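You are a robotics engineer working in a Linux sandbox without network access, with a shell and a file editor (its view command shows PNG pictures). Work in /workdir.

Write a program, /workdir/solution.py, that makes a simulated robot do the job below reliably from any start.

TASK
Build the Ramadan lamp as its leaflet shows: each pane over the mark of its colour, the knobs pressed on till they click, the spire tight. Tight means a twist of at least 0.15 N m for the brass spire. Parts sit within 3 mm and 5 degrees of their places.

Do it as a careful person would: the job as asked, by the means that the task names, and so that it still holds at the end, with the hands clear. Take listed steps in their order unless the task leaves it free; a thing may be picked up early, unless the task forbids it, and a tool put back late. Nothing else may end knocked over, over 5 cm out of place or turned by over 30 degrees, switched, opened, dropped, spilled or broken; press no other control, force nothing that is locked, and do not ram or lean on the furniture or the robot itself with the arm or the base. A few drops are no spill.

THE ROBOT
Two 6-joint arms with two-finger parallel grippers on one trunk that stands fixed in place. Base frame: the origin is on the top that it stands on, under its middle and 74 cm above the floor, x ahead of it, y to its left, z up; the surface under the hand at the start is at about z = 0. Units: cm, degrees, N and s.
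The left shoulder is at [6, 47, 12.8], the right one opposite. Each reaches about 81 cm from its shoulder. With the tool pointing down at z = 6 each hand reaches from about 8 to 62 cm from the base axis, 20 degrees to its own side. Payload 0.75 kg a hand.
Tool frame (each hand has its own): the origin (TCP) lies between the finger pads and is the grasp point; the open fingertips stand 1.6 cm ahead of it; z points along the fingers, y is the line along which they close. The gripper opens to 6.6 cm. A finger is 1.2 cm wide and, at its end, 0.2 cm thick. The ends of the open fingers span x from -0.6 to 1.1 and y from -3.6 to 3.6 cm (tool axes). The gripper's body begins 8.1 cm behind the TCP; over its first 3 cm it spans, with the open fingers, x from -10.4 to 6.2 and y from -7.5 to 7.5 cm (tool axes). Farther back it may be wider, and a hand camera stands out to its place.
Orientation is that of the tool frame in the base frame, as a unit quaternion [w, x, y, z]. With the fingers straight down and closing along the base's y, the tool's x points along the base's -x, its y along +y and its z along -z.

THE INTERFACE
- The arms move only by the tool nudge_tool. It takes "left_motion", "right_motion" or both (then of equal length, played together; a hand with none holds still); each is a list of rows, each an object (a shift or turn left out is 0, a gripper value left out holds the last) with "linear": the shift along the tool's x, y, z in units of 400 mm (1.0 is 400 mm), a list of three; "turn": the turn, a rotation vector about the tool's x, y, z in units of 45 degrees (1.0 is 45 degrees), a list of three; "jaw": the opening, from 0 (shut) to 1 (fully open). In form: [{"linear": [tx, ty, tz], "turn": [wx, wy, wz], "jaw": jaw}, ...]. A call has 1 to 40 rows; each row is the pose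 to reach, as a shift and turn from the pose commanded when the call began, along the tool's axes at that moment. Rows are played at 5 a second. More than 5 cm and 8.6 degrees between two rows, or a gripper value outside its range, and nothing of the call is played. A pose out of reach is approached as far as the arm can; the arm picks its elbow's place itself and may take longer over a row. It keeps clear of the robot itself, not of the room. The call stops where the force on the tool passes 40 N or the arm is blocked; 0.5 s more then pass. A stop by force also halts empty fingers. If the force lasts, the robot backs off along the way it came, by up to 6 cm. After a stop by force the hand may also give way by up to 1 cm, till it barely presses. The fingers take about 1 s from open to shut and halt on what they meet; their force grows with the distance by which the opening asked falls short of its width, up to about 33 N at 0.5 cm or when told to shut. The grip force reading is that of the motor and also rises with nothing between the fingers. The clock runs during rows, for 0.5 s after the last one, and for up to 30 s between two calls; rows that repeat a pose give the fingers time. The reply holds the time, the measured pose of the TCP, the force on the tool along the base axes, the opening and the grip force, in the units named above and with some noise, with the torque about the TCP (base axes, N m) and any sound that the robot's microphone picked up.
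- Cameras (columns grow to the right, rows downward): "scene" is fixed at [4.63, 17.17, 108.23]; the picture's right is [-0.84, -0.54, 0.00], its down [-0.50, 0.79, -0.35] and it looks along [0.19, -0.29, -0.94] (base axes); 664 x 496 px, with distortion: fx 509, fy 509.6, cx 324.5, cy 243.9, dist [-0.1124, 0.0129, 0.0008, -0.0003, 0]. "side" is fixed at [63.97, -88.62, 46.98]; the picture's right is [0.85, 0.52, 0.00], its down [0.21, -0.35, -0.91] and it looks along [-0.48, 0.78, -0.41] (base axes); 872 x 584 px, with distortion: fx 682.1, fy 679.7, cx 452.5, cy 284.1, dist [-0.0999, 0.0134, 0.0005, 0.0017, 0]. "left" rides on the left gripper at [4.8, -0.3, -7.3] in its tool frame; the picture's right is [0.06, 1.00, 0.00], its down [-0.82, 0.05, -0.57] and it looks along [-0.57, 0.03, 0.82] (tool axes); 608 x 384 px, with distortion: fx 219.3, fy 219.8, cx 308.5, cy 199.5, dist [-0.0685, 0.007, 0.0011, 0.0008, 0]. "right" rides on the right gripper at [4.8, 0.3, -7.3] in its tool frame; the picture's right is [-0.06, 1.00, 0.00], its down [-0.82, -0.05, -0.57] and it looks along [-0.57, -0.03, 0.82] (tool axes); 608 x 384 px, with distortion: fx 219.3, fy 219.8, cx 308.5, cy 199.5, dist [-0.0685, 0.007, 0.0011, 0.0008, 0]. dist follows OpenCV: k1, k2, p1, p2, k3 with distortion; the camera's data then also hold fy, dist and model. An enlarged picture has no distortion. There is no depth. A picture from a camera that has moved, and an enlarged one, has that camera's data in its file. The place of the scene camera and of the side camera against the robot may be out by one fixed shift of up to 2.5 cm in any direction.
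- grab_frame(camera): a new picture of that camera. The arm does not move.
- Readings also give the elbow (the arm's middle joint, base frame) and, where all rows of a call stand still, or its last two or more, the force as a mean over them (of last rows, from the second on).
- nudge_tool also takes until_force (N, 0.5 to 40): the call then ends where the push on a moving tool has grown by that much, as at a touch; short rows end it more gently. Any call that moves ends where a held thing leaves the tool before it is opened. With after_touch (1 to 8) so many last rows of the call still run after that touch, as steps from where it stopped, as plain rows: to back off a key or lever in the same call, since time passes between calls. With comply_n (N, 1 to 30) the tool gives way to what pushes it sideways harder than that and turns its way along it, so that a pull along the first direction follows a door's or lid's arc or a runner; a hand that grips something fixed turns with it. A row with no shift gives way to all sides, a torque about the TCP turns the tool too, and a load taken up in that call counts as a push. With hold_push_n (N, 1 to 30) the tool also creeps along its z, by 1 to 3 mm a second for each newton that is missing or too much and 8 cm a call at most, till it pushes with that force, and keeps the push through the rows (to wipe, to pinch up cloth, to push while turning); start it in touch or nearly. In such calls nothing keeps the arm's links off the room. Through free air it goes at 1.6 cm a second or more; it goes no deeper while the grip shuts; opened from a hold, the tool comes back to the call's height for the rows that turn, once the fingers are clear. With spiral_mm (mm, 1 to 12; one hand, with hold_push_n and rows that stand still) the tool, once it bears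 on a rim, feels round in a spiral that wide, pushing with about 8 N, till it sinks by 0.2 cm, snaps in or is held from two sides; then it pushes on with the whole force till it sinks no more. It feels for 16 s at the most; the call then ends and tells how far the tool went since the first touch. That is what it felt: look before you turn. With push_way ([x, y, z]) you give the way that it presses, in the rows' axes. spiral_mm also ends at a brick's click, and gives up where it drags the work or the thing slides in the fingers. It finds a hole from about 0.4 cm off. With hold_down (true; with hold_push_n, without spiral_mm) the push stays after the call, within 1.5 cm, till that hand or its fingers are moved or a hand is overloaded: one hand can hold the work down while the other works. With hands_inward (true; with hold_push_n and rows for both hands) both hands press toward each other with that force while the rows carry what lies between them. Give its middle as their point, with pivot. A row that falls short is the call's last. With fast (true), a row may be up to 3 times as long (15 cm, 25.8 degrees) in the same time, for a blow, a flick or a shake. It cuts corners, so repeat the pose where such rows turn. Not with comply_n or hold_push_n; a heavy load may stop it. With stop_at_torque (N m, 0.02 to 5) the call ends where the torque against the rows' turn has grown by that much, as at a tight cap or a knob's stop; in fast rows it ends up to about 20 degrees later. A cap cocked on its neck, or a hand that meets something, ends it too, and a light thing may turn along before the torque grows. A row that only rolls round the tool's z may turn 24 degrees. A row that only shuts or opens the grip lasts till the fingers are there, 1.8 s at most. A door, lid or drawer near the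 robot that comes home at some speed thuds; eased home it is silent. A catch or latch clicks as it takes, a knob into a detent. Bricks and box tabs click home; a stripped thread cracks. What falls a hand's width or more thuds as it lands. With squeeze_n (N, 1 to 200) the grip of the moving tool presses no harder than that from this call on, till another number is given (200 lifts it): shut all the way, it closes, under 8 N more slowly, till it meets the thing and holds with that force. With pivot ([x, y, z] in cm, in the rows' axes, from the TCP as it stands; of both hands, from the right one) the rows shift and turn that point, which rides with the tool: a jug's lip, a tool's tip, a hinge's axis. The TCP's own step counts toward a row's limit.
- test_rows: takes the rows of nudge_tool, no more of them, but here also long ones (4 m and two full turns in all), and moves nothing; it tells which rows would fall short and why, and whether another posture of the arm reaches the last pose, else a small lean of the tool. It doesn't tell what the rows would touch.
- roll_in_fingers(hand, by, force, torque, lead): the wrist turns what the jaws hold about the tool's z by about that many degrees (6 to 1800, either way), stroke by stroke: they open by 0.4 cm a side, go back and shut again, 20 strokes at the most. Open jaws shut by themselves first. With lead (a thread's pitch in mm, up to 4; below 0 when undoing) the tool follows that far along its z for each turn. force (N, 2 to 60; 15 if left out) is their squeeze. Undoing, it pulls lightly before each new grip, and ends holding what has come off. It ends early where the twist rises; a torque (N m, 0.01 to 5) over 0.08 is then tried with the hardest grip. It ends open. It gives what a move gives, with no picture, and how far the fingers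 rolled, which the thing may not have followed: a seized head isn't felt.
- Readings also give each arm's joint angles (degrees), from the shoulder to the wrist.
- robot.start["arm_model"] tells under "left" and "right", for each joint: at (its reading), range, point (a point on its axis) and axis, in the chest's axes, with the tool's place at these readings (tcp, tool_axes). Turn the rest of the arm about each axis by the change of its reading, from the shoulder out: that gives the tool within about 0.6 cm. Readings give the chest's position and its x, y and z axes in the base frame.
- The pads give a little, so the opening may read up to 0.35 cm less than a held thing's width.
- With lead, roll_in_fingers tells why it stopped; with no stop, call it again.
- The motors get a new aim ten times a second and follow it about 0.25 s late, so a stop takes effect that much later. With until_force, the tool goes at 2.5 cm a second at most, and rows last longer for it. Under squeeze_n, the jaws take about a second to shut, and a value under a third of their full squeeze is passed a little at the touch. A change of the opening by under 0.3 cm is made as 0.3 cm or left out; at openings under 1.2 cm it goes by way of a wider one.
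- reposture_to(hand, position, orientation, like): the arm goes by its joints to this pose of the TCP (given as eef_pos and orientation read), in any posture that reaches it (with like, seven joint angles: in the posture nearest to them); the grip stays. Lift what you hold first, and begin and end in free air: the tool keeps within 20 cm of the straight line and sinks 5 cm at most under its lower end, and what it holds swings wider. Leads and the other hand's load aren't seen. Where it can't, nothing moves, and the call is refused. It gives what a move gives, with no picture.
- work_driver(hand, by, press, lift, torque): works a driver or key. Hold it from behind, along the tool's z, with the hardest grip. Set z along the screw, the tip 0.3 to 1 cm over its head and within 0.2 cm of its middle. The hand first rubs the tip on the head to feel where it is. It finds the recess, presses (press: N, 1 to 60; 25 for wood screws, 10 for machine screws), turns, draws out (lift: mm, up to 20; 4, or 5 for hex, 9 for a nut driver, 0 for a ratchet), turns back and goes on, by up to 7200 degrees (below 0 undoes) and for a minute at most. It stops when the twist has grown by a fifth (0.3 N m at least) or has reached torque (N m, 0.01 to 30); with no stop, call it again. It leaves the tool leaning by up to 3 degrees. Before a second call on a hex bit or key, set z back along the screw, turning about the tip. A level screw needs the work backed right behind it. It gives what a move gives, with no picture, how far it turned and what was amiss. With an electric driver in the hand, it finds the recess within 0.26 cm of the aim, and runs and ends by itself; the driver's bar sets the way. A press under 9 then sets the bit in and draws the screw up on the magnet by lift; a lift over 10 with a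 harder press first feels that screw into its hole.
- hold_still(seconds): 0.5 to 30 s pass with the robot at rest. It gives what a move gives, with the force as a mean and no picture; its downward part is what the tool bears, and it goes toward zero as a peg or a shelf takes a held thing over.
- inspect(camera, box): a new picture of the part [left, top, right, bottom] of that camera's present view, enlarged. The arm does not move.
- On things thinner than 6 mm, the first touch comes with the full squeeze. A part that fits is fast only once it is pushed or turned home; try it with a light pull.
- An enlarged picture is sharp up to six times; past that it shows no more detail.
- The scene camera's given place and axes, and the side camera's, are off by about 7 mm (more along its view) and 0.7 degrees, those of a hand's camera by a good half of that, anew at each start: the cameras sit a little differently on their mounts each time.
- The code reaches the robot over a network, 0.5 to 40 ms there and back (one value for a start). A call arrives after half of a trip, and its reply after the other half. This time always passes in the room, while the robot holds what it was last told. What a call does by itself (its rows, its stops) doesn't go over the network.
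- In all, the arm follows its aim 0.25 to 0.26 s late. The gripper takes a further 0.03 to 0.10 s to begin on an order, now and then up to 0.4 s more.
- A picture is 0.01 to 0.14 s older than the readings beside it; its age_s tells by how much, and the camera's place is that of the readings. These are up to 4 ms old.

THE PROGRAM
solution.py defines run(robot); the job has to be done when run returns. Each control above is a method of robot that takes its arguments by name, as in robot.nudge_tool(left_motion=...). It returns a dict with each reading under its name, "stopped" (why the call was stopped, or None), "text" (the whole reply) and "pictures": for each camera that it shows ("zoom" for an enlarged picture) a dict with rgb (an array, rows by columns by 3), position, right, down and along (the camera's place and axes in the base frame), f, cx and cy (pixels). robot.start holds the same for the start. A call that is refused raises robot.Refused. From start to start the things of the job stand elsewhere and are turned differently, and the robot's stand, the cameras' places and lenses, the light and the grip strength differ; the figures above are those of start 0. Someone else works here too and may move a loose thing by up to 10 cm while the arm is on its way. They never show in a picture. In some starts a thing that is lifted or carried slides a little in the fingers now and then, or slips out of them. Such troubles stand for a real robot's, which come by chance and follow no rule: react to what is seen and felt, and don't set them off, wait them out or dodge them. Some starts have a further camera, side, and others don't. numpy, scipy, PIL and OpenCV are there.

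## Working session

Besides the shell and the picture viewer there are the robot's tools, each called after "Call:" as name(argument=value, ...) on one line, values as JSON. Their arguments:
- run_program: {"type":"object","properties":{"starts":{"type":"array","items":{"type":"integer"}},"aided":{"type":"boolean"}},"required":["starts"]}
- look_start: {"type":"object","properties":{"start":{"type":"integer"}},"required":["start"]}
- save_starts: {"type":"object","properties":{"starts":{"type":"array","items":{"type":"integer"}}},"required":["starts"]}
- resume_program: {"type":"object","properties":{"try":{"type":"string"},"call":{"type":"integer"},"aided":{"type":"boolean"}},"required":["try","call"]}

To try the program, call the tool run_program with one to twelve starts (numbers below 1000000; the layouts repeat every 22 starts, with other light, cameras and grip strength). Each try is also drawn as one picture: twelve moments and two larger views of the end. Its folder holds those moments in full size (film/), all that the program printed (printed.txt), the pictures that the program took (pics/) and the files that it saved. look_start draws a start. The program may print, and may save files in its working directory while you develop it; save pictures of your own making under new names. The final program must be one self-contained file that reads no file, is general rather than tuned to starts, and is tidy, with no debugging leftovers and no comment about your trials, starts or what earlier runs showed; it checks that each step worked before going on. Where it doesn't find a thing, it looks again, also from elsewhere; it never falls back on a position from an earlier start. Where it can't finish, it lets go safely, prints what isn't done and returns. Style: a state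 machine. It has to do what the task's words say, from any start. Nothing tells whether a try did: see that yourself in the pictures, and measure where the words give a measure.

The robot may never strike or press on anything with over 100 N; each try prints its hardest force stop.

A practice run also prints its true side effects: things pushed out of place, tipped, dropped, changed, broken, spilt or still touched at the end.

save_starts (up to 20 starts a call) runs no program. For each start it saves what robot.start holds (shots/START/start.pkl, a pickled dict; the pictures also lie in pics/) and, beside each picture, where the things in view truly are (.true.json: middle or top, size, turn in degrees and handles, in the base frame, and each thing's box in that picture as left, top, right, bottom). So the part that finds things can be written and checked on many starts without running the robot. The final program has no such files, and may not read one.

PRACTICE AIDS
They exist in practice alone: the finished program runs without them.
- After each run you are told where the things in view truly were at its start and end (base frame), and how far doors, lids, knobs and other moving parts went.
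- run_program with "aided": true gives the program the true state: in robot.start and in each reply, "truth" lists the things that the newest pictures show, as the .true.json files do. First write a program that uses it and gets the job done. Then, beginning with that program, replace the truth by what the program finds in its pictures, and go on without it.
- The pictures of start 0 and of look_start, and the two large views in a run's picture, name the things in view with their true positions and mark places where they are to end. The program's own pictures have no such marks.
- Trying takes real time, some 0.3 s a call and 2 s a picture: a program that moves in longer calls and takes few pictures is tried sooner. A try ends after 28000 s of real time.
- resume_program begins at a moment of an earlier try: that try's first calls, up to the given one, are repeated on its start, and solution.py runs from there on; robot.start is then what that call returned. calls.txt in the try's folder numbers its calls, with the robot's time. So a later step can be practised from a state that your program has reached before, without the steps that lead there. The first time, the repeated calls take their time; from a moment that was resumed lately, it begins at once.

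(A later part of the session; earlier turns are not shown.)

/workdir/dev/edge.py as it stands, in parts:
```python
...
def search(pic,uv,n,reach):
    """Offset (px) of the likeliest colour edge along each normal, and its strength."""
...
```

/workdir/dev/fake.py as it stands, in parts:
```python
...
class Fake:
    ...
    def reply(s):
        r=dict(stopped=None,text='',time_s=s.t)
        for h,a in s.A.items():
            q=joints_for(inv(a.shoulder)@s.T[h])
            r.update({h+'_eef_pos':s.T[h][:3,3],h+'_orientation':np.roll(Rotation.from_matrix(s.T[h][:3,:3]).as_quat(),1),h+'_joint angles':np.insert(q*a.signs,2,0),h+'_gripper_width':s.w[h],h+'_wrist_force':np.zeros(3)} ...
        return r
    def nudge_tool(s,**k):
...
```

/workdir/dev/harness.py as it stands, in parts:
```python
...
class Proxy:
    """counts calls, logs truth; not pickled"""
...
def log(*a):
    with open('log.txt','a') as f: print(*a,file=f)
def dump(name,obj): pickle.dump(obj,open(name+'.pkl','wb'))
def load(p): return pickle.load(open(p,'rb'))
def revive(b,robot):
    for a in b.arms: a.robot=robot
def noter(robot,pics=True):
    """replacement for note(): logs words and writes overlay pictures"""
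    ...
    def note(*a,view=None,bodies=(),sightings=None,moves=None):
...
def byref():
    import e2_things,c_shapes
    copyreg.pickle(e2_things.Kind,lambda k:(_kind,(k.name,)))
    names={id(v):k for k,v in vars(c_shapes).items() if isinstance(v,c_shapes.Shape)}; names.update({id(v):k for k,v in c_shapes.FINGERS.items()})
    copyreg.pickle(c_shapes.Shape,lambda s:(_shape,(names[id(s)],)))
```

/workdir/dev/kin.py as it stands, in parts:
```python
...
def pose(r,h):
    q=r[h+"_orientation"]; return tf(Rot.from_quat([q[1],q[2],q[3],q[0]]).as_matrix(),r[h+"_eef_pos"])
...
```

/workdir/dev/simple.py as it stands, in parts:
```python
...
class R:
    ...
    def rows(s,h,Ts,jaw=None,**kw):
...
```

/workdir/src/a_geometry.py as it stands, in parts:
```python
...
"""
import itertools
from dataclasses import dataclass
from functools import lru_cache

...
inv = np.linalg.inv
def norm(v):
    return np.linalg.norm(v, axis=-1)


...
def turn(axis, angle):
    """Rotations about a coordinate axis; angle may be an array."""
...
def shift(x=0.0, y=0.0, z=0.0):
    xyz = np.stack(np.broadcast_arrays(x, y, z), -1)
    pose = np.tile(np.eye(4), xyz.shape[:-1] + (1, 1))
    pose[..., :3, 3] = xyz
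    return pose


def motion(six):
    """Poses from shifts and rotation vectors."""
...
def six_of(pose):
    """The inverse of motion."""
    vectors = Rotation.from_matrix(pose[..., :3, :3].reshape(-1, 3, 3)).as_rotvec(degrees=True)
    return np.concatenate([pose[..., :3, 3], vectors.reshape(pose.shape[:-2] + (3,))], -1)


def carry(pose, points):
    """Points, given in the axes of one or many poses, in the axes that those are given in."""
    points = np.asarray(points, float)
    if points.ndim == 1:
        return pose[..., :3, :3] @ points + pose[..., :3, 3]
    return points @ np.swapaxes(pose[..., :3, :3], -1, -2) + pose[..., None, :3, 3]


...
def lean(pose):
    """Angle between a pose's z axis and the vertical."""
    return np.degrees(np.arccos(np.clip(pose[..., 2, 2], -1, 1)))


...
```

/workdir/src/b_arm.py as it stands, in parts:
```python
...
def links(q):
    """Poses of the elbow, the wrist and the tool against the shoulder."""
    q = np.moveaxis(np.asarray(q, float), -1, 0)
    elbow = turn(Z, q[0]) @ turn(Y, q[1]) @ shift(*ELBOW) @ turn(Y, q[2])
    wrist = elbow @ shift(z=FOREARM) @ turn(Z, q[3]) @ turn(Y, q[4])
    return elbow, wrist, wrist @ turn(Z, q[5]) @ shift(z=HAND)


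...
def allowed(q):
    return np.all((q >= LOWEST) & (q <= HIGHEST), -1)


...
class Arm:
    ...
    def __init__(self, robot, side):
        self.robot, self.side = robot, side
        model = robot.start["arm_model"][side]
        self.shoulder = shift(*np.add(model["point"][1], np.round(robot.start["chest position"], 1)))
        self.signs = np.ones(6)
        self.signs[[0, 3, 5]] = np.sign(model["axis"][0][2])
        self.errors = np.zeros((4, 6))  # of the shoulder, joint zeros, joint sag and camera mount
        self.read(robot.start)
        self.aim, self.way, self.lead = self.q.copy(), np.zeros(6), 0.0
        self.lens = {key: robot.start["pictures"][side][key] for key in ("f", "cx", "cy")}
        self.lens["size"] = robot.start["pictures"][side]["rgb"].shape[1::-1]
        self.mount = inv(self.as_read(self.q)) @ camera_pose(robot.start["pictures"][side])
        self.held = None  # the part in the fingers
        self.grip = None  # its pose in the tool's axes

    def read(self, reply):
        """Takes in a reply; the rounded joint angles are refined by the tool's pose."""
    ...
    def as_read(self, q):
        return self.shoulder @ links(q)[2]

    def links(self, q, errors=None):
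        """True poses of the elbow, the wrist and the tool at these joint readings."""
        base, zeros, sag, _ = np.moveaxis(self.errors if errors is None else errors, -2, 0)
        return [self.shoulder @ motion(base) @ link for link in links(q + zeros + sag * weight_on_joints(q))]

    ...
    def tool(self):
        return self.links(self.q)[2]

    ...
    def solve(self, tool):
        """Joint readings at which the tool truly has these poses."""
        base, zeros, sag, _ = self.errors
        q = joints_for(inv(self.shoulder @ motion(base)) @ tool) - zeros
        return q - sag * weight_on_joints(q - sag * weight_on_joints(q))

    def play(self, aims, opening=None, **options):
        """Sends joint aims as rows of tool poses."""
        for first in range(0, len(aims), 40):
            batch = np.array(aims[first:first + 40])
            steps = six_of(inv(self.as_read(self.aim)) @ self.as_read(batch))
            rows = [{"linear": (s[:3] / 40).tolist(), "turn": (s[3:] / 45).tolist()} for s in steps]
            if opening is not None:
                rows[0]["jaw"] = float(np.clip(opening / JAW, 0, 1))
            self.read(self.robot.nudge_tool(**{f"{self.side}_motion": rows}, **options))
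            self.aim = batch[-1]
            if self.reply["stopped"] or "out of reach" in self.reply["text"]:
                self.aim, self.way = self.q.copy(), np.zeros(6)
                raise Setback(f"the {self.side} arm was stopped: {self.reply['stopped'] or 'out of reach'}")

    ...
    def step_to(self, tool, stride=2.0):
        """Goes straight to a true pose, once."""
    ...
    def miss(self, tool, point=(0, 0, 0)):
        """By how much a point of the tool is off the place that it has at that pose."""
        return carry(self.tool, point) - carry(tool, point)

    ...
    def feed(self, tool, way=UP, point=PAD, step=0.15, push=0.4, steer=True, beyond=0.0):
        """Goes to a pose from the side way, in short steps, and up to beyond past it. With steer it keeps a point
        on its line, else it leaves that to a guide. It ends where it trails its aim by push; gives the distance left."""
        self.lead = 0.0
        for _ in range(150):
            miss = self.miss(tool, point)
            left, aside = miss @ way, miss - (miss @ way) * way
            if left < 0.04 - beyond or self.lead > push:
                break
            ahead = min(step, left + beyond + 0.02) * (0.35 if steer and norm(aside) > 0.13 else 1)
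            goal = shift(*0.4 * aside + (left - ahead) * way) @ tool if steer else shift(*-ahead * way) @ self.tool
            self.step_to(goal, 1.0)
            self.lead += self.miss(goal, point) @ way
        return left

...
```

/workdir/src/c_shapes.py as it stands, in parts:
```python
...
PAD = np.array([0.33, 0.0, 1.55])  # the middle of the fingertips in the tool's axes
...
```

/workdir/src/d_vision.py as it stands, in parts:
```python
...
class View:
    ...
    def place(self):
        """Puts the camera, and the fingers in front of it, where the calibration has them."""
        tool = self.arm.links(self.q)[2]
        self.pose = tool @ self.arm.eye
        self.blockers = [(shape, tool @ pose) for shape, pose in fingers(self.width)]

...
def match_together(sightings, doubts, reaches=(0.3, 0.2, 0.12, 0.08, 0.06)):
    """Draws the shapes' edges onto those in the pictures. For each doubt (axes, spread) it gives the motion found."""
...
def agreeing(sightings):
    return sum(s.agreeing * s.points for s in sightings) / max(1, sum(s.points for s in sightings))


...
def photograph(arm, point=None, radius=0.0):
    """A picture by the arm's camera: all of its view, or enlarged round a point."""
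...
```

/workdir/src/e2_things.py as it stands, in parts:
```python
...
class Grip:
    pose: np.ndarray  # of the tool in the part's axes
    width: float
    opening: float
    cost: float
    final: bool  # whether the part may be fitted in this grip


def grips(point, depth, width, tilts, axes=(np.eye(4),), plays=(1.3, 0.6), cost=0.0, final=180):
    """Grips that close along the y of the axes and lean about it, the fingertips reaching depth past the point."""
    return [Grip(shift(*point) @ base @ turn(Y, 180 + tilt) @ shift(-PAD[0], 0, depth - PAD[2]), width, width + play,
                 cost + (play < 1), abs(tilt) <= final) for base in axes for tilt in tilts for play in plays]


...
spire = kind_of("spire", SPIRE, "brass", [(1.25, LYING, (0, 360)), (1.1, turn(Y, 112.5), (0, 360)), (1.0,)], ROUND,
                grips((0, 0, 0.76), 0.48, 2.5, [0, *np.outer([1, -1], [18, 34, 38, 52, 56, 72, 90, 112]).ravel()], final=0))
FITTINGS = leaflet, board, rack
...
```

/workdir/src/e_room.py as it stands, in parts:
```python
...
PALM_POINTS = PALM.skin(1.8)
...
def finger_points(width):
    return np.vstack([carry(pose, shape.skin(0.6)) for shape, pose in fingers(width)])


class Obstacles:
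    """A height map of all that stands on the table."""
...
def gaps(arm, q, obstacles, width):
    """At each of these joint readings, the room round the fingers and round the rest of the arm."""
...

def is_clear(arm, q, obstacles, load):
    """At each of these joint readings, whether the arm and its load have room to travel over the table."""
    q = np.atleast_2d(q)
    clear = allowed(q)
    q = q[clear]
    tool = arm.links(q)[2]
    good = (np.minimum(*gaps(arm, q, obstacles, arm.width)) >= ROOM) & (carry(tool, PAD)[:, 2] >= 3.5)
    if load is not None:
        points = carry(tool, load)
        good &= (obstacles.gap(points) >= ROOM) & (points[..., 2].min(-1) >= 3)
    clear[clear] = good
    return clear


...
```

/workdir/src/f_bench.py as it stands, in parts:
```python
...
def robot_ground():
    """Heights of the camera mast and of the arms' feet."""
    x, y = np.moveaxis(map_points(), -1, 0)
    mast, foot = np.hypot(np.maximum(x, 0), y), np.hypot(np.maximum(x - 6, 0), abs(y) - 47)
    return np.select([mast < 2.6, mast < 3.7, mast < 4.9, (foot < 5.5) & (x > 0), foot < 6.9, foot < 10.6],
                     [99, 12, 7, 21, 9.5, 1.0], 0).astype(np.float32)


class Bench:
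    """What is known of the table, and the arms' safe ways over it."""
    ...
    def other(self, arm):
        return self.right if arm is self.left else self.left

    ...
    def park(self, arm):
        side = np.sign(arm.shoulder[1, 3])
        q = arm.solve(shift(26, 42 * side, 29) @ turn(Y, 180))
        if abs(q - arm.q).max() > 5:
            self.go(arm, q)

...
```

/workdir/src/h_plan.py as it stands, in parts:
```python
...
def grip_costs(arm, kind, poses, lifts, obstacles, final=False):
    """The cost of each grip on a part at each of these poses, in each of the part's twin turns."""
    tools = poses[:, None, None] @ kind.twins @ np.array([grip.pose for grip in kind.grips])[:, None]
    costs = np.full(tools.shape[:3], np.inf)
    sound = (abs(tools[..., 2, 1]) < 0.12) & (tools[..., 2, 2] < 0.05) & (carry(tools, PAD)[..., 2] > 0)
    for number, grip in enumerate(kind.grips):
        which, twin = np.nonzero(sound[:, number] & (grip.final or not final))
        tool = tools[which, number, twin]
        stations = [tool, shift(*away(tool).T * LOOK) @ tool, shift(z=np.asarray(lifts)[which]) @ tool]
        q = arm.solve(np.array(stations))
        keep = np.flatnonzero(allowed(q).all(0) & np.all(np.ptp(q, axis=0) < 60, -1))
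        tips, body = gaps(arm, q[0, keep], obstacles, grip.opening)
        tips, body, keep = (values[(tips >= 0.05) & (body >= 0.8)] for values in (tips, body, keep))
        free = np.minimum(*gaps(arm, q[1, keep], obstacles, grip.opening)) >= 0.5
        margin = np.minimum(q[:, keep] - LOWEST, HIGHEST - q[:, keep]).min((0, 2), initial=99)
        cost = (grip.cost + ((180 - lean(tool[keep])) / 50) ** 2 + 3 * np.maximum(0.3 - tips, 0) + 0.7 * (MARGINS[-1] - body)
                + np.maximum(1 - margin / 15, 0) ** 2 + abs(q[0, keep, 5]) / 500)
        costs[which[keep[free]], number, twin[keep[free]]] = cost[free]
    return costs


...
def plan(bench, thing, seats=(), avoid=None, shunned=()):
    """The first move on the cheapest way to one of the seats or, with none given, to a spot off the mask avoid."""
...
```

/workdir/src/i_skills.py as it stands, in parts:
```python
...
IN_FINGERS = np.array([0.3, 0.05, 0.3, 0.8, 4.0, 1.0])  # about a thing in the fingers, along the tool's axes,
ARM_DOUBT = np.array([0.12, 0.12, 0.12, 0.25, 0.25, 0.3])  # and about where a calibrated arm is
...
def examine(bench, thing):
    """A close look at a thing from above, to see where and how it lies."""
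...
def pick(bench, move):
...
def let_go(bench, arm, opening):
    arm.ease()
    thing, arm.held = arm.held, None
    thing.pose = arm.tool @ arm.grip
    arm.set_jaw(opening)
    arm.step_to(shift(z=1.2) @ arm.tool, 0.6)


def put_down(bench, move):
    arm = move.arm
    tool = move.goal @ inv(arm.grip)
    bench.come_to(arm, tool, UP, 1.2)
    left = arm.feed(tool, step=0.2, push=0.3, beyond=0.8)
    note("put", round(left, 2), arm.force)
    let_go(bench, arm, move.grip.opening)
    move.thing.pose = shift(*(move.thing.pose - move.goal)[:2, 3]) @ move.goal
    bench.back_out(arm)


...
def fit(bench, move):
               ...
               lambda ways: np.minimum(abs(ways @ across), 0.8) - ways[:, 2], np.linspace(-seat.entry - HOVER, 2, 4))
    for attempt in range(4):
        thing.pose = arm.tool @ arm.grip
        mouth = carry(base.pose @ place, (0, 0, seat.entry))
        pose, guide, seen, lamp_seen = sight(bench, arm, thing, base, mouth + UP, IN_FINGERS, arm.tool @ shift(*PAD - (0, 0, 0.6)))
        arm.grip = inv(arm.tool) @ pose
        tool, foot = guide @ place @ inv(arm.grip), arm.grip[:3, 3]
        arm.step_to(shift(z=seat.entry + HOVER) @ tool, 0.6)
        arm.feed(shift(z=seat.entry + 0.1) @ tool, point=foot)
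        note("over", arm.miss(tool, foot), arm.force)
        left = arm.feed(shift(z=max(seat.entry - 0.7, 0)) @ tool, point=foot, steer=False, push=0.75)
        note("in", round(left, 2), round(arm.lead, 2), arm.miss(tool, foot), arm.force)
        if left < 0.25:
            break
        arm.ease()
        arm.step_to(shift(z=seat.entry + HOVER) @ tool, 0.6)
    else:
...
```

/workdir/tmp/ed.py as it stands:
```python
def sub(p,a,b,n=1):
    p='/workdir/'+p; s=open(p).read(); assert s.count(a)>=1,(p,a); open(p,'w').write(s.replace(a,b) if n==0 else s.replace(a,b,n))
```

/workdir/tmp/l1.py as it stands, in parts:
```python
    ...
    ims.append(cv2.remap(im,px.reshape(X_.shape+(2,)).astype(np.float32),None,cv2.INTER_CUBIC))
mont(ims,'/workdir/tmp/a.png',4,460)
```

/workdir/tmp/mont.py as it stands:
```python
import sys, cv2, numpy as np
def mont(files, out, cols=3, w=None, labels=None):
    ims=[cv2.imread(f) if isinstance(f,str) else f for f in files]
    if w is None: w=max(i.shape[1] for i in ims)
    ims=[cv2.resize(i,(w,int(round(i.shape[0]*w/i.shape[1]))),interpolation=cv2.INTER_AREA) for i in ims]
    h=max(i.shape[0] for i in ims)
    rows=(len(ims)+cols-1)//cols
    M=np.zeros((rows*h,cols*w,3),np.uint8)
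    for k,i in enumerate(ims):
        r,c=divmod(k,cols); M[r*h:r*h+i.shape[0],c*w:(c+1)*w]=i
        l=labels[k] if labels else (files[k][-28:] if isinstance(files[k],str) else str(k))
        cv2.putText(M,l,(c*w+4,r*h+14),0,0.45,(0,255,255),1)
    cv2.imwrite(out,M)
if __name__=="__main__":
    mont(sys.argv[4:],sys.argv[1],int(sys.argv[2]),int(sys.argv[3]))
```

```bash
cd /workdir; cat runs/022_start0/log.txt | cut -c1-260 | grep -v locate; ls runs/022_start0/*.pkl | tr '\n' ' '
```

```text
313 447s at grip -0.01 [ 0.06 -0.   -0.01] [ 0.3 -0.3  2.3]
314 448s width 0.19
325 464s sight green pane [-0.05 -0.12 -0.06  0.24 -0.1  -0.59] [-0.    0.02 -0.04] [-0.07 -0.06  0.05] [(0.74, 135), (0.9, 197), (0.81, 832), (0.8, 976), (0.86, 677), (0.84, 1105)]
329 467s over [0.03 0.02 9.19] [ 1.9 -3.9  3.6]
334 471s in 0.02 -0.01 [0.03 0.07 8.42] [ 0.7 -1.1  0.7]
357 488s home 0.09 0.86 [ 0.11 -0.07  0.09] [ 0.8 -3.4 12. ]
381 516s at grip -0.05 [ 0.03  0.03 -0.05] [ 1.9 -0.4  1.4]
382 517s width 0.19
393 530s sight green pane [-0.03  0.1   0.09  0.05 -0.18 -0.73] [-0.01 -0.02 -0.03] [0.01 0.03 0.08] [(0.74, 143), (0.92, 206), (0.82, 787), (0.81, 936), (0.79, 454), (0.86, 1067)]
397 534s over [-0.01 -0.06  9.16] [ 2.9 -7.1  2.5]
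404 539s in -0.05 0.21 [-0.05  0.06  8.35] [ 3.  -6.2  1.9]
427 555s home -0.06 0.77 [-0.01 -0.1  -0.06] [-2.1  4.4 18.8]
451 583s at grip -0.04 [-0.   -0.02 -0.04] [ 0.5 -0.4  1.9]
452 584s width 0.19
463 599s sight red pane [ 0.02 -0.02  0.12  0.21 -0.24 -0.49] [-0.05  0.   -0.05] [0.09 0.01 0.08] [(0.74, 140), (0.8, 214), (0.82, 789), (0.84, 938), (0.81, 338), (0.84, 669)]
469 604s over [-0.08  0.07  9.13] [-2.8  4.8 -1.4]
476 609s in -0.02 0.3 [ 0.03 -0.03  8.38] [ 0.  -1.3  2.8]
499 625s home -0.05 0.76 [ 0.09 -0.03 -0.05] [-0.7  2.1 18.1]
524 653s at grip -0.03 [-0.   -0.09 -0.03] [ 0.6 -0.3  3.3]
525 654s width 0.19
536 669s sight red pane [-0.07 -0.12  0.11  0.32  0.53 -0.58] [ 0.02 -0.01 -0.05] [-0.07 -0.03  0.09] [(0.77, 137), (0.84, 218), (0.81, 803), (0.84, 917), (0.77, 206), (0.88, 862)]
542 674s over [0.08 0.17 9.05] [ 2.1 -7.9  1.9]
547 678s in 0.03 0.08 [0.02 0.07 8.43] [ 2.6 -8.8  1.8]
570 694s home -0.03 0.74 [ 0.11 -0.03 -0.03] [-0.6  1.6 17. ]
595 723s at grip -0.02 [-0.02  0.03 -0.02] [0.1 0.2 2.8]
596 724s width 0.19
608 741s sight red pane [-0.18 -0.05 -0.06  0.21 -0.31 -0.74] [ 0.01 -0.01 -0.07] [0.01 0.03 0.11] [(0.75, 126), (0.93, 204), (0.81, 544), (0.81, 586), (0.87, 639), (0.84, 1151)]
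614 746s over [-0.09 -0.01  9.15] [  3.6 -12.6   3.6]
621 751s in -0.01 0.29 [-0.03 -0.04  8.39] [  3.4 -10.5   3.4]
644 768s home 0.05 0.86 [ 0.05 -0.15  0.05] [ 0.9 -4.8 12.8]
666 796s at grip 0.01 [0.06 0.17 0.01] [1.7 1.  2.3]
667 797s width 2.46
679 812s sight collar [-0.    0.09 -0.14  0.14 -1.02 -0.21] [ 0.01 -0.05  0.01] [-0.03 -0.06  0.08] [(0.96, 169), (0.96, 285), (0.88, 235), (0.85, 235), (0.78, 581), (0.82, 739)]
682 815s over [ 0.09 -0.03  2.92] [-3.7 -9.7 -5.5]
692 822s in -0.04 -0.26 [-0.01  0.04  1.16] [0.4 3.9 1.1]
697 826s home 0.12 0.96 [0.01 0.03 0.12] [ 1.1  2.6 14.3]
runs/022_start0/c316.pkl runs/022_start0/c361.pkl runs/022_start0/c384.pkl runs/022_start0/c431.pkl runs/022_start0/c454.pkl runs/022_start0/c503.pkl runs/022_start0/c527.pkl runs/022_start0/c574.pkl runs/022_start0/c598.pkl runs/022_start0/c648.pkl runs/022_start0/c669.pkl runs/022_start0/c701.pkl runs/022_start0/s0325.pkl runs/022_start0/s0393.pkl runs/022_start0/s0463.pkl runs/022_start0/s0536.pkl runs/022_start0/s0608.pkl runs/022_start0/s0679.pkl 
```

```bash
cd /workdir
python - <<'E'
import sys; sys.path.insert(0,'/workdir/tmp')
from ed import sub
sub('src/i_skills.py','arm.feed(shift(z=seat.entry + 0.1) @ tool, point=foot)','arm.feed(shift(z=seat.entry + 0.1) @ tool, point=foot, push=0.75)')
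sub('src/i_skills.py','''    let_go(bench, arm, move.grip.opening)
    thing.pose, seat.thing''','''    if thing.kind is knob:
        for k in range(14):
            arm.step_to(shift(z=-0.25) @ arm.tool, 1.0)
            note("press", arm.miss(tool, foot), arm.force, arm.width)
            if "click" in arm.reply["text"] or arm.force[2] > 33:
                break
            arm.lead += 0.25
        photograph(bench.other(arm), thing.middle - UP, 3)
    let_go(bench, arm, move.grip.opening)
    thing.pose, seat.thing''')
E
cat > solution.py <<'E'
import sys; sys.path.insert(0,'/workdir/dev')
from harness import *
import harness,i_skills
from i_skills import *
def run(robot):
    byref(); robot=Proxy(robot); robot.n=701; note=i_skills.note=noter(robot)
    b,steps,m=load('/workdir/runs/022_start0/c701.pkl'); revive(b,robot)
    play=Arm.play
    def p2(arm,aims,*a,**k):
        try: play(arm,aims,*a,**k)
        except Setback: log(np.array(aims),arm.q); raise
    Arm.play=p2
    for step in steps[3:4]:
        while len(open_:=[s for s in step if not s.thing])>4:
            t=next(t for t in b.things if t.kind is open_[0].kind and t not in [s.thing for s in step])
            examine(b,t); m=plan(b,t,[s for s in open_ if s.kind is t.kind]); log('tilts',180-lean(t.pose@m.twin@m.grip.pose),180-lean(m.goal@m.grip.pose),m.arm.side,m.seat is not None); pick(b,m)
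            dump('c%d'%robot.n,(b,steps,m))
            (fit if m.seat else put_down)(b,m)
            dump('c%d'%robot.n,(b,steps,None))
E
```

```text
(no output)
```

Call:
resume_program(try="022_start0", call=701)

```text
start 0: the program crashed; ended at 1002 s after 147 calls; force stops 0; side effects: none; picture: runs/023_start0/film.png
truly, at the start (base frame, cm): six-sided frame middle [29.8, 0.2, 7.3], turned -79.0 degrees; battery candle middle [42.9, 3.2, 4.3], turned 54.0 degrees; red pane middle [37.0, 36.1, 5.7], turned -6.0 degrees; green pane middle [35.6, 23.6, 5.7], turned -6.0 degrees; red pane middle [36.6, 32.0, 5.7], turned -6.0 degrees; green pane middle [35.2, 19.4, 5.7], turned -6.0 degrees; red pane middle [36.1, 27.8, 5.7], turned -6.0 degrees; green pane middle [34.7, 15.3, 5.7], turned -6.0 degrees; six-sided collar middle [42.2, -23.7, 1.7], turned -95.0 degrees; brass dome middle [38.5, -50.7, 5.9], turned 92.0 degrees; large blue bead middle [23.2, 35.8, 1.1], turned -105.0 degrees; small white bead middle [18.8, 19.7, 0.8], turned 31.0 degrees; corner knob middle [11.9, -35.8, 0.6], turned 147.0 degrees; corner knob middle [17.6, 4.9, 0.6], turned -168.0 degrees; corner knob middle [10.7, -19.2, 0.6], turned -5.0 degrees; corner knob middle [32.1, -12.6, 0.6], turned -102.0 degrees
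truly, at the end (base frame, cm): six-sided frame middle [22.8, 6.2, 7.3], turned -105.0 degrees; battery candle middle [22.9, 6.2, 7.9], turned 25.0 degrees; red pane middle [26.8, 10.1, 8.1], turned -45.0 degrees; green pane middle [21.3, 11.6, 8.1], turned 15.0 degrees; red pane middle [17.4, 7.6, 8.1], turned -105.0 degrees; green pane middle [28.3, 4.8, 8.1], turned -105.0 degrees; red pane middle [24.3, 0.8, 8.1], turned -165.0 degrees; green pane middle [18.9, 2.3, 8.1], turned -45.0 degrees; six-sided collar middle [22.8, 6.2, 13.2], turned -105.0 degrees; brass dome middle [38.5, -50.7, 5.9], turned 92.0 degrees; large blue bead middle [23.2, 35.8, 1.1], turned -105.0 degrees; small white bead middle [18.8, 19.7, 0.8], turned 31.0 degrees; corner knob middle [14.5, -28.9, 0.6], turned 90.0 degrees; corner knob middle [4.1, 13.3, 0.6], turned 151.0 degrees; corner knob middle [10.7, -19.2, 0.6], turned -5.0 degrees; corner knob middle [32.1, -12.6, 0.6], turned -102.0 degrees
Traceback (most recent call last):
  File "solution.py", line 16, in run
    examine(b,t); m=plan(b,t,[s for s in open_ if s.kind is t.kind]); log('tilts',180-lean(t.pose@m.twin@m.grip.pose),180-lean(m.goal@m.grip.pose),m.arm.side,m.seat is not None); pick(b,m)
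                                                                                                                                                                                   ~~~~^^^^^
  File "/workdir/src/i_skills.py", line 58, in pick
    arm.step_to(shift(*way * (reach + 0.6)) @ tool, 1.2)
    ~~~~~~~~~~~^^^^^^^^^^^^^^^^^^^^^^^^^^^^^^^^^^^^^^^^^
  File "/workdir/src/b_arm.py", line 156, in step_to
    self.follow(route, stride)
    ~~~~~~~~~~~^^^^^^^^^^^^^^^
  File "/workdir/src/b_arm.py", line 147, in follow
    self.play(np.transpose([np.interp(marks, effort, a) for a in np.transpose(aims)]), opening)
    ~~~~~~~~~^^^^^^^^^^^^^^^^^^^^^^^^^^^^^^^^^^^^^^^^^^^^^^^^^^^^^^^^^^^^^^^^^^^^^^^^^^^^^^^^^^
  File "solution.py", line 10, in p2
    try: play(arm,aims,*a,**k)
         ~~~~^^^^^^^^^^^^^^^^^
  File "/workdir/src/b_arm.py", line 130, in play
    raise Setback(f"the {self.side} arm was stopped: {self.reply['stopped'] or 'out of reach'}")
a_geometry.Setback: the right arm was stopped: out of reach
```

```bash
cd /workdir; cat runs/023_start0/log.txt | cut -c1-260; ls runs/023_start0/*.pkl | tr '\n' ' '
```

```text
705 845s locate knob 0.94 0.9 [ 24.73 -29.59   1.85] 90
tilts 0.1824075441368791 0.0 right False
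708 851s locate knob 0.95 0.8 [ 24.74 -29.58   1.86] 89
718 860s at grip -0.1 [-0.04 -0.13 -0.1 ] [-2.  -1.7 -0.2]
719 861s width 2.34
733 875s put -0.05 [ 0.3 -0.8 14.5]
740 882s locate knob 0.88 0.76 [35.73 -4.19  0.65] 90
tilts 44.903682406736976 44.99999999999997 left True
746 895s locate knob 0.83 0.72 [35.71 -4.2   0.62] 88
768 912s at grip 0.12 [0.1  0.01 0.12] [ 1.4 -2.6  5.9]
769 914s width 1.18
780 930s sight knob [-0.05  0.02  0.06  0.57 -0.71  1.03] [ 0.01 -0.02  0.02] [ 0.05  0.03 -0.04] [(0.47, 130), (0.54, 145), (0.76, 150), (0.69, 375), (0.65, 52), (0.83, 206)]
784 933s over [0.07 0.08 0.95] [ 2.  -1.7  1.4]
791 938s in 0.02 0.32 [0.09 0.04 0.22] [ 2.4 -1.1  4. ]
   [793] None heard: snap
793 940s home 0.08 0.66 [0.14 0.02 0.08] [ 3.7  0.7 16.8]
794 940s press [0.14 0.01 0.08] [ 4.   1.9 18.9] 1.15
795 941s press [0.14 0.02 0.07] [ 5.4  1.8 21.3] 1.15
796 942s press [ 0.11  0.   -0.  ] [ 4.8  2.8 23.1] 1.18
797 943s press [ 0.11  0.01 -0.09] [ 3.7  3.  25. ] 1.18
798 943s press [ 0.11  0.   -0.12] [ 2.   5.4 26.8] 1.15
799 944s press [ 0.12 -0.01 -0.19] [ 1.3  6.9 27.7] 1.15
800 945s press [ 0.12 -0.01 -0.23] [ 1.3  8.7 31.6] 1.18
801 946s press [ 0.1  -0.03 -0.23] [ 4.5  7.3 36.8] 1.15
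810 958s locate knob 0.89 0.82 [ 12.01 -35.84   0.65] 90
tilts 15.20791539934504 14.999999999999972 right False
813 965s locate knob 0.89 0.8 [ 12.   -35.81   0.66] 90
822 971s at grip 0.01 [0.06 0.07 0.  ] [1.5 1.4 7.3]
823 973s width 1.18
836 987s put -0.02 [-0.4 -5.7 30.4]
843 994s locate knob 0.88 0.85 [ 14.64 -28.86   0.65] 89
tilts 44.329708644737195 44.99999999999997 right True
847 1001s locate knob 0.86 0.79 [ 14.6  -28.78   0.67] 91
   [848] None right hand out of reach, approached as far as the arm can: row 3 (row 3: the arm would meet the robot's body; short by 0.7 cm and 1.0 degrees)
[[111.19 -11.11 151.33 -43.09  65.9  141.24]
 [110.91  -9.58 151.91 -43.82  65.11 142.36]
 [110.46  -7.32 152.69 -44.95  63.88 144.12]
 [110.01  -5.47 153.05 -46.07  62.68 145.88]
 [109.82  -4.68 153.2  -46.55  62.17 146.63]] [110.76  -9.22 152.07 -44.7   65.31 143.41]
runs/023_start0/c721.pkl runs/023_start0/c737.pkl runs/023_start0/c771.pkl runs/023_start0/c806.pkl runs/023_start0/c825.pkl runs/023_start0/c840.pkl runs/023_start0/s0780.pkl 
```

```bash
cd /workdir
cat > solution.py <<'E'
import sys; sys.path.insert(0,'/workdir/dev')
from harness import *
import harness,i_skills
from i_skills import *
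def run(robot):
    raw=robot
    byref(); robot=Proxy(robot); b=Bench(robot)
    for a in b.arms: b.park(a)
    rng=np.random.default_rng(0); out=[]
    for a in b.arms:
        side=np.sign(a.shoulder[1,3]); n=0
        while n<450:
            mode=n%3
            if mode<2: p=a.shoulder[:3,3]*(1,1,0)+np.r_[rng.uniform(-8,30),-side*rng.uniform(-10,30),rng.uniform(0.5,28)]
            else: p=np.r_[rng.uniform(-6,18),side*rng.uniform(-14,18),rng.uniform(0.5,35)]
            T=shift(*p)@turn(Z,rng.uniform(0,360))@turn(Y,180+rng.uniform(0,75))@turn(Z,rng.uniform(0,360))
            q=a.solve(T)
            if not allowed(q): continue
            g=np.minimum(*gaps(a,q[None],Obstacles(robot_ground()) if n==0 else O,6.6))[0]
            if n==0: O=Obstacles(robot_ground())
            if g<0.3: continue
            path=a.as_read(np.linspace(a.aim,q,13)[1:]); s=six_of(inv(a.as_read(a.aim))@path)
            if norm(s[:,3:]).max()>175: continue
            n+=1
            try: r=raw.test_rows(**{a.side+'_motion':[{"linear":(x[:3]/40).tolist(),"turn":(x[3:]/45).tolist()} for x in s]})['text']
            except raw.Refused as e: r='REFUSED '+str(e)
            out.append((a.side,np.linspace(a.aim,q,13)[1:],r))
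    dump('probe',(b,out))
E
```

```text
(no output)
```

Call:
run_program(starts=[0])

```text
start 0: the program ran to its end; ended at 14 s after 902 calls; force stops 0; side effects: none; picture: runs/024_start0/film.png
truly, at the start (base frame, cm): six-sided frame middle [29.8, 0.2, 7.3], turned -79.0 degrees; battery candle middle [42.9, 3.2, 4.3], turned 54.0 degrees; red pane middle [37.0, 36.1, 5.7], turned -6.0 degrees; green pane middle [35.6, 23.6, 5.7], turned -6.0 degrees; red pane middle [36.6, 32.0, 5.7], turned -6.0 degrees; green pane middle [35.2, 19.4, 5.7], turned -6.0 degrees; red pane middle [36.1, 27.8, 5.7], turned -6.0 degrees; green pane middle [34.7, 15.3, 5.7], turned -6.0 degrees; six-sided collar middle [42.2, -23.7, 1.7], turned -95.0 degrees; brass dome middle [38.5, -50.7, 5.9], turned 92.0 degrees; large blue bead middle [23.2, 35.8, 1.1], turned -105.0 degrees; small white bead middle [18.8, 19.7, 0.8], turned 31.0 degrees; corner knob middle [11.9, -35.8, 0.6], turned 147.0 degrees; corner knob middle [17.6, 4.9, 0.6], turned -168.0 degrees; corner knob middle [10.7, -19.2, 0.6], turned -5.0 degrees; corner knob middle [32.1, -12.6, 0.6], turned -102.0 degrees
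truly, at the end (base frame, cm): six-sided frame middle [29.8, 0.2, 7.3], turned -79.0 degrees; battery candle middle [42.9, 3.2, 4.3], turned 54.0 degrees; red pane middle [37.0, 36.1, 5.7], turned -6.0 degrees; green pane middle [35.6, 23.6, 5.7], turned -6.0 degrees; red pane middle [36.6, 32.0, 5.7], turned -6.0 degrees; green pane middle [35.2, 19.4, 5.7], turned -6.0 degrees; red pane middle [36.1, 27.8, 5.7], turned -6.0 degrees; green pane middle [34.7, 15.3, 5.7], turned -6.0 degrees; six-sided collar middle [42.2, -23.7, 1.7], turned -95.0 degrees; brass dome middle [38.5, -50.7, 5.9], turned 92.0 degrees; large blue bead middle [23.2, 35.8, 1.1], turned -105.0 degrees; small white bead middle [18.8, 19.7, 0.8], turned 31.0 degrees; corner knob middle [11.9, -35.8, 0.6], turned 147.0 degrees; corner knob middle [17.6, 4.9, 0.6], turned -168.0 degrees; corner knob middle [10.7, -19.2, 0.6], turned -5.0 degrees; corner knob middle [32.1, -12.6, 0.6], turned -102.0 degrees
```

```bash
cd /workdir/tmp; cat > q1.py <<'E'
from p1 import *
import collections
b,out=load('/workdir/runs/024_start0/probe.pkl')
C=collections.Counter(re.sub(r'-?\d+\.?\d*','N',o[2])[:260] for o in out)
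for k,v in C.most_common(14): print(v,k)
E
python q1.py
```

```text
820 every row is in reach
12 left hand would fall short: row N (row N: joint N at its end (N is at the shoulder); short by N cm and N degrees; another posture of the arm reaches the last pose)
8 left hand would fall short: row N, N (row N: joint N at its end (N is at the shoulder); short by N cm and N degrees; another posture of the arm reaches the last pose)
7 left hand would fall short: row N, N, N (row N: joint N at its end (N is at the shoulder); short by N cm and N degrees; another posture of the arm reaches the last pose)
7 right hand would fall short: row N, N, N, N (row N: joint N at its end (N is at the shoulder); short by N cm and N degrees; another posture of the arm reaches the last pose)
7 right hand would fall short: row N (row N: joint N at its end (N is at the shoulder); short by N cm and N degrees; another posture of the arm reaches the last pose)
6 right hand would fall short: row N, N (row N: joint N at its end (N is at the shoulder); short by N cm and N degrees; another posture of the arm reaches the last pose)
6 right hand would fall short: row N (row N: the arm would meet the robot's body; short by N cm and N degrees; no clear posture reaches the last pose from here; it does with the tool turned by [N, N, N] degrees about the base axes)
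4 left hand would fall short: row N, N, N, N (row N: joint N at its end (N is at the shoulder); short by N cm and N degrees; another posture of the arm reaches the last pose)
4 right hand would fall short: row N, N, N (row N: joint N at its end (N is at the shoulder); short by N cm and N degrees; another posture of the arm reaches the last pose)
3 left hand would fall short: row N (row N: the arm would meet the robot's body; short by N cm and N degrees; no clear posture reaches the last pose from here; it does with the tool turned by [N, N, N] degrees about the base axes)
3 left hand would fall short: row N (row N: the arm would meet the robot's body; short by N cm and N degrees; no clear posture reaches the last pose from here)
2 left hand would fall short: row N, N, N, N, N (row N: joint N at its end (N is at the shoulder); short by N cm and N degrees; another posture of the arm reaches the last pose)
2 left hand would fall short: row N, N (row N: the arm would meet the robot's body; short by N cm and N degrees; no clear posture reaches the last pose from here)
```

```bash
cd /workdir/tmp; cat > q1.py <<'E'
from p1 import *
b,out=load('/workdir/runs/024_start0/probe.pkl')
M=load('/workdir/shots/0/start.pkl')['arm_model']['right']; print(M['range'])
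k=0; rows=[]
for side,Q,t in out:
    a=getattr(b,side); m=re.search(r'short: row (\d+)',t); bad=int(m.group(1))-1 if m else 99
    def feat(q):
        e,w,T=a.links(q); P=np.vstack([carry(T,PALM_POINTS),carry(T,finger_points(6.6))])
        s=carry(inv(a.shoulder@turn(Z,q[0])),P); u=carry(inv(a.shoulder@turn(Z,q[0])@turn(Y,q[1])),P)
        du=np.hypot(norm(u[:,:2]),u[:,2]-np.clip(u[:,2],0,30)).min()
        ds=np.hypot(norm(s[:,:2]),np.maximum(s[:,2],0)); i=ds.argmin()
        return du,ds.min(),s[i,2],norm(P[:,:2]).min()
    if m and 'joint' in t.split('(row')[1][:20]:
        if k<14: print(side,Q[bad].round(),t.split('(row')[1][3:28])
        k+=1
    elif m: rows.append((1,*feat(Q[bad]),*Q[bad]))
    else: rows.append((0,*feat(Q[-1]),*Q[-1]))
R=np.array(rows); print(R[R[:,0]==1].round(1)); G=R[R[:,0]==0]; print(G[np.argsort(G[:,1])[:12]].round(1)); print(G[np.argsort(G[:,2])[:12]].round(1))
E
python q1.py
```

```text
[[-175.0, 175.0], [-104.0, 70.0], [0.0, 0.0], [2.0, 178.0], [-175.0, 175.0], [-105.0, 126.0], [-175.0, 175.0]]
left [-46.  -4. 139.  29.  72. 130.] : joint 6 at its end (1 i
left [-88. -51. 139.  35.  59.  89.]  joint 6 at its end (1 is
left [-76. -26. 121.   1.  90. 112.] : joint 6 at its end (1 i
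left [  55.   -3.  139.  -28.  100. -124.] : joint 6 at its end (1 i
left [-112.    4.  101.   45.   86.   68.] : joint 6 at its end (1 i
left [-99. -21. 119.  42.  58.  80.] : joint 6 at its end (1 i
left [-73.   5.  78.  -1.  83. 119.] : joint 6 at its end (1 i
left [-96.  -4. 128.  21.  74.  82.] : joint 6 at its end (1 i
left [-108.  -36.  130.   24.   50.   71.] : joint 6 at its end (1 i
left [-89.  -5. 116.  26.  84.  98.]  joint 6 at its end (1 is
left [-97.  10. 109.  18.  80.  92.]  joint 6 at its end (1 is
left [-90. -22. 119.  58.  79.  94.]  joint 6 at its end (1 is
left [-94. -18. 130.  19.  81.  88.] : joint 6 at its end (1 i
left [-75.  -7. 114.  18.  72. 111.]  joint 6 at its end (1 is
[[   1.    11.3   10.5   -7.    18.7  -90.5   -5.3  140.5  -12.8   79.9  -19.2]
 [   1.     9.5    8.5   -4.8   46.1   13.8   -6.1  140.2   -1.    89.6  151.6]
 [   1.    24.3   24.4   -0.3    8.  -123.1    6.4  130.8   65.3   55.4   23.3]
 [   1.     7.8    7.8    2.5   44.9  -12.5  -26.3  151.1   26.5   71.3   24.5]
 [   1.     8.2    8.2   -2.1   42.8  -11.9  -19.2  149.8    2.5   63.8  -66.2]
 [   1.     7.1    7.1   -0.    27.   -92.   -36.5  161.9   13.7   47.1  -55.7]
 [   1.     9.     9.     3.6   54.    42.2  -31.5  149.1  -11.5   63.   -47.3]
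 [   1.     7.7    7.7   -1.4   26.9  -79.2  -20.9  155.6   12.    48.9 -121. ]
 [   1.    11.    10.3   -3.9   14.4  -95.5   14.5  129.5   -5.5   99.1  -46. ]
 [   1.     9.3    9.2   -1.5   22.   -48.5  -11.3  155.4  -63.9   43.5 -117.6]
 [   1.    10.8   10.7   -1.8   45.9   16.3   13.7  140.5  -37.2   74.7 -147.5]
 [   1.     8.6    8.6    0.6   21.8  114.6  -16.   142.    -1.    81.6   69.5]
 [   1.    32.6   39.3   10.1   22.    65.4   12.7  104.  -122.3   43.9  -36.9]
 [   1.     9.     8.8   -2.4   35.9   36.8  -12.3  154.1  -37.1   57.3  -62.8]
 [   1.     7.4    7.4    2.7   45.9  -27.2  -23.3  168.7   69.8   27.7   55.6]
 [   1.     8.5    8.5    1.2   25.3   60.3  -32.6  157.7    8.6   50.6  -46.6]
 [   1.     9.9    9.5   -3.5   29.3   33.6    4.8  139.6   15.4   92.2  -62.2]
 [   1.     8.5    8.8    2.9   38.1   35.7   -6.3  148.1  -29.7   90.7   45.5]
 [   1.     9.2    9.2    0.7   24.2   90.2  -29.8  160.4   26.8   48.3  -61.2]
 [   1.     7.6    7.6    1.5   47.3  -15.5  -29.2  152.8   -0.    56.5  113.8]
 [   1.     7.4    7.4    0.1   24.4   85.3  -25.3  156.4   13.8   49.4  -75.3]]
[[   0.     7.1    7.1   -0.    46.5    1.2  -14.2  145.6   22.3   88.7   59.1]
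 [   0.     7.1    7.1    1.7   53.   -85.6  -23.2  138.6   -2.7  103.2   23. ]
 [   0.     7.4    7.4    1.1   44.4    1.6  -20.3  140.7   -2.4   90.6 -113.2]
 [   0.     7.5    7.4   -2.1   28.7  -63.2  -30.2  157.7    4.4   53.1   -2.2]
 [   0.     7.6   10.2    5.6   40.8    3.5  -33.5  132.1   13.1  120.4   84.2]
 [   0.     7.8    7.8    3.1   24.3   84.   -40.9  151.8   -5.8   68.4    0.8]
 [   0.     7.9    7.9    3.6   52.9   92.1  -36.5  135.     9.3  106.8   -7.5]
 [   0.     8.1    8.1    1.4   35.1   10.5   -8.5  148.8   33.4  101.7  -73.8]
 [   0.     8.1    8.1    1.7   35.9  -15.4  -11.9  139.   -14.1  102.2   62.8]
 [   0.     8.2    8.    -2.    22.7   96.4  -15.3  150.8    6.8   45.7  165.4]
 [   0.     8.3    8.3    1.3   24.3   50.7  -25.3  150.7   44.7  101.7  -29.4]
 [   0.     8.4    8.4    5.6   24.    77.9  -72.   156.4   51.4   46.1   97.4]]
[[   0.     7.1    7.1   -0.    46.5    1.2  -14.2  145.6   22.3   88.7   59.1]
 [   0.     7.1    7.1    1.7   53.   -85.6  -23.2  138.6   -2.7  103.2   23. ]
 [   0.     7.5    7.4   -2.1   28.7  -63.2  -30.2  157.7    4.4   53.1   -2.2]
 [   0.     7.4    7.4    1.1   44.4    1.6  -20.3  140.7   -2.4   90.6 -113.2]
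 [   0.     7.8    7.8    3.1   24.3   84.   -40.9  151.8   -5.8   68.4    0.8]
 [   0.     7.9    7.9    3.6   52.9   92.1  -36.5  135.     9.3  106.8   -7.5]
 [   0.     8.2    8.    -2.    22.7   96.4  -15.3  150.8    6.8   45.7  165.4]
 [   0.     8.1    8.1    1.4   35.1   10.5   -8.5  148.8   33.4  101.7  -73.8]
 [   0.     8.1    8.1    1.7   35.9  -15.4  -11.9  139.   -14.1  102.2   62.8]
 [   0.     8.3    8.3    1.3   24.3   50.7  -25.3  150.7   44.7  101.7  -29.4]
 [   0.     8.5    8.3   -1.8   27.4   55.3  -45.3  164.6   30.    29.8   46.1]
 [   0.     8.4    8.4    5.6   24.    77.9  -72.   156.4   51.4   46.1   97.4]]
```

```bash
cd /workdir; python - <<'E'
import sys; sys.path.insert(0,'/workdir/tmp')
from ed import sub
# own turret
sub('src/e_room.py','''def is_clear(arm, q, obstacles, load):''','''def off_turret(arm, tool):
    """How far the hand keeps from the arm's own turret, beyond what the robot insists on."""
    points = carry(inv(arm.shoulder) @ tool, PALM_POINTS)
    return np.hypot(norm(points[..., :2]), np.maximum(points[..., 2], 0)).min(-1) - 11


def is_clear(arm, q, obstacles, load):''')
sub('src/e_room.py','& (carry(tool, PAD)[:, 2] >= 3.5)\n','& (carry(tool, PAD)[:, 2] >= 3.5)\n    good &= off_turret(arm, tool) > 0\n')
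sub('src/h_plan.py','''+ abs(q[0, keep, 5]) / 500)''','''+ abs(q[0, keep, 5]) / 500
                + 1.5 * np.maximum(0.7 - off_turret(arm, tool[keep]), 0))''')
# feed: also by force
sub('src/b_arm.py','''            if left < 0.04 - beyond or self.lead > push:
                break''','''            if left < 0.04 - beyond or self.lead > push or self.lead > 0.1 and self.force @ way > 6 + 22 * push:
                break''')
sub('src/b_arm.py','''            self.read(self.robot.nudge_tool(**{f"{self.side}_motion": rows}, **options))
''','''            self.read(self.robot.nudge_tool(**{f"{self.side}_motion": rows}, **options))
            self.clicked |= bool(re.search("heard:.*(snap|click)", self.reply["text"]))
''')
sub('src/b_arm.py','''        self.held = None  # the part''','''        self.clicked = False
        self.held = None  # the part''')
sub('src/a_geometry.py','import itertools\n','import itertools\nimport re\n')
# spire: its last grip has its axis on the wrist's
sub('src/e2_things.py','''                grips((0, 0, 0.76), 0.48, 2.5, [0, *np.outer([1, -1], [18, 34, 38, 52, 56, 72, 90, 112]).ravel()], final=0))''',
'''                grips((0, 0, 0.76), 0.48, 2.5, np.outer([1, -1], [18, 34, 38, 52, 56, 72, 90, 112]).ravel(), final=0)
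                + grips((-PAD[0], 0, 0.76), 0.48, 2.5, [0]))  # with its axis on that of the wrist''')
sub('src/e2_things.py','''    pose: np.ndarray

    @property
    def middle''','''    pose: np.ndarray
    setbacks: int = 0

    @property
    def middle''')
E
python - <<'E'
import sys; sys.path.insert(0,'/workdir/src')
from e2_things import *
g=spire.grips[-1]; print(inv(g.pose).round(2))
E
```

```text
[[-1.   -0.   -0.    0.  ]
 [ 0.    1.    0.    0.  ]
 [ 0.   -0.   -1.    1.83]
 [ 0.    0.    0.    1.  ]]
```

```bash
cd /workdir/tmp; cat > k1.py <<'E'
from p1 import *
from i_skills import *
rng=np.random.default_rng(0)
for f in sys.argv[1:]:
    S,moves=load(f); n=len(S)//3; part,base=S[:n],S[n:]
    for s in S: s.view.place()
    arm=S[0].view.arm; axes=arm.tool@shift(*PAD-(0,0,.6)); focus=carry(part[0].pose,(0,0,0))
    D=[(axes,IN_FINGERS),(shift(*focus),ARM_DOUBT*1.5),(shift(*focus),ARM_DOUBT)]
    def run(dp,db):
        T=[copy.copy(s) for s in S]
        for s in T[:n]: s.pose=axes@motion(dp)@inv(axes)@s.pose
        for s in T[n:]: s.pose=shift(*db)@s.pose
        m=match_together(T,D,(0.4,0.3,0.2,0.12,0.08,0.06))
        return '%.2f/%.2f e%.2f'%(agreeing(T[:n]),agreeing(T[n:]),norm(carry(m[0]@T[0].pose,(0,0,0))-carry(moves[0]@part[0].pose,(0,0,0))))
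    print(f[-20:],'base off:',*[run(np.zeros(6),(d*.7,d*.7,0)).split()[0].split('/')[1] for d in (0,.3,.6,1,2,5)])
    print('   part:',*[run(np.array(d,float),(0,0,0)).replace('/',' /').split()[::2] for d in ([.4,0,0,0,0,0],[.8,0,0,0,0,0],[0,0,.5,0,0,0],[0,0,1,0,0,0],[0,0,0,0,8,0],[0,0,0,0,20,0],[3,0,0,0,0,0])])
E
python k1.py ../runs/021_start0/s0178.pkl ../runs/022_start0/s0393.pkl ../runs/022_start0/s0608.pkl ../runs/022_start0/s0679.pkl ../runs/023_start0/s0780.pkl
```

```text
021_start0/s0178.pkl base off: 0.81 0.43 0.39 0.33 0.27 0.26
   part: ['0.86', 'e0.00'] ['0.48', 'e0.44'] ['0.86', 'e0.00'] ['0.50', 'e0.73'] ['0.54', 'e0.37'] ['0.44', 'e1.74'] ['0.28', 'e3.09']
022_start0/s0393.pkl base off: 0.83 0.47 0.40 0.38 0.22 0.31
   part: ['0.48', 'e0.42'] ['0.50', 'e0.75'] ['0.72', 'e0.45'] ['0.67', 'e1.07'] ['0.45', 'e0.75'] ['0.34', 'e2.75'] ['0.45', 'e2.91']
022_start0/s0608.pkl base off: 0.84 0.50 0.42 0.36 0.26 0.25
   part: ['0.52', 'e0.59'] ['0.54', 'e0.98'] ['0.77', 'e0.71'] ['0.72', 'e1.08'] ['0.47', 'e1.12'] ['0.45', 'e2.84'] ['0.34', 'e3.22']
022_start0/s0679.pkl base off: 0.82 0.52 0.34 0.40 0.26 0.28
   part: ['0.65', 'e0.28'] ['0.55', 'e0.74'] ['0.32', 'e0.62'] ['0.46', 'e0.86'] ['0.41', 'e0.28'] ['0.28', 'e0.28'] ['0.57', 'e2.88']
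023_start0/s0780.pkl base off: 0.73 0.73 0.50 0.35 0.31 0.20
   part: ['0.53', 'e0.17'] ['0.29', 'e0.85'] ['0.75', 'e0.30'] ['0.34', 'e0.90'] ['0.52', 'e0.17'] ['0.41', 'e0.47'] ['0.33', 'e3.15']
```

```bash
cd /workdir; python tmp/mont.py tmp/a.png 1 1800 runs/022_start0/n0608.jpg runs/022_start0/n0679.jpg runs/023_start0/n0780.jpg
```

```text
(no output)
```

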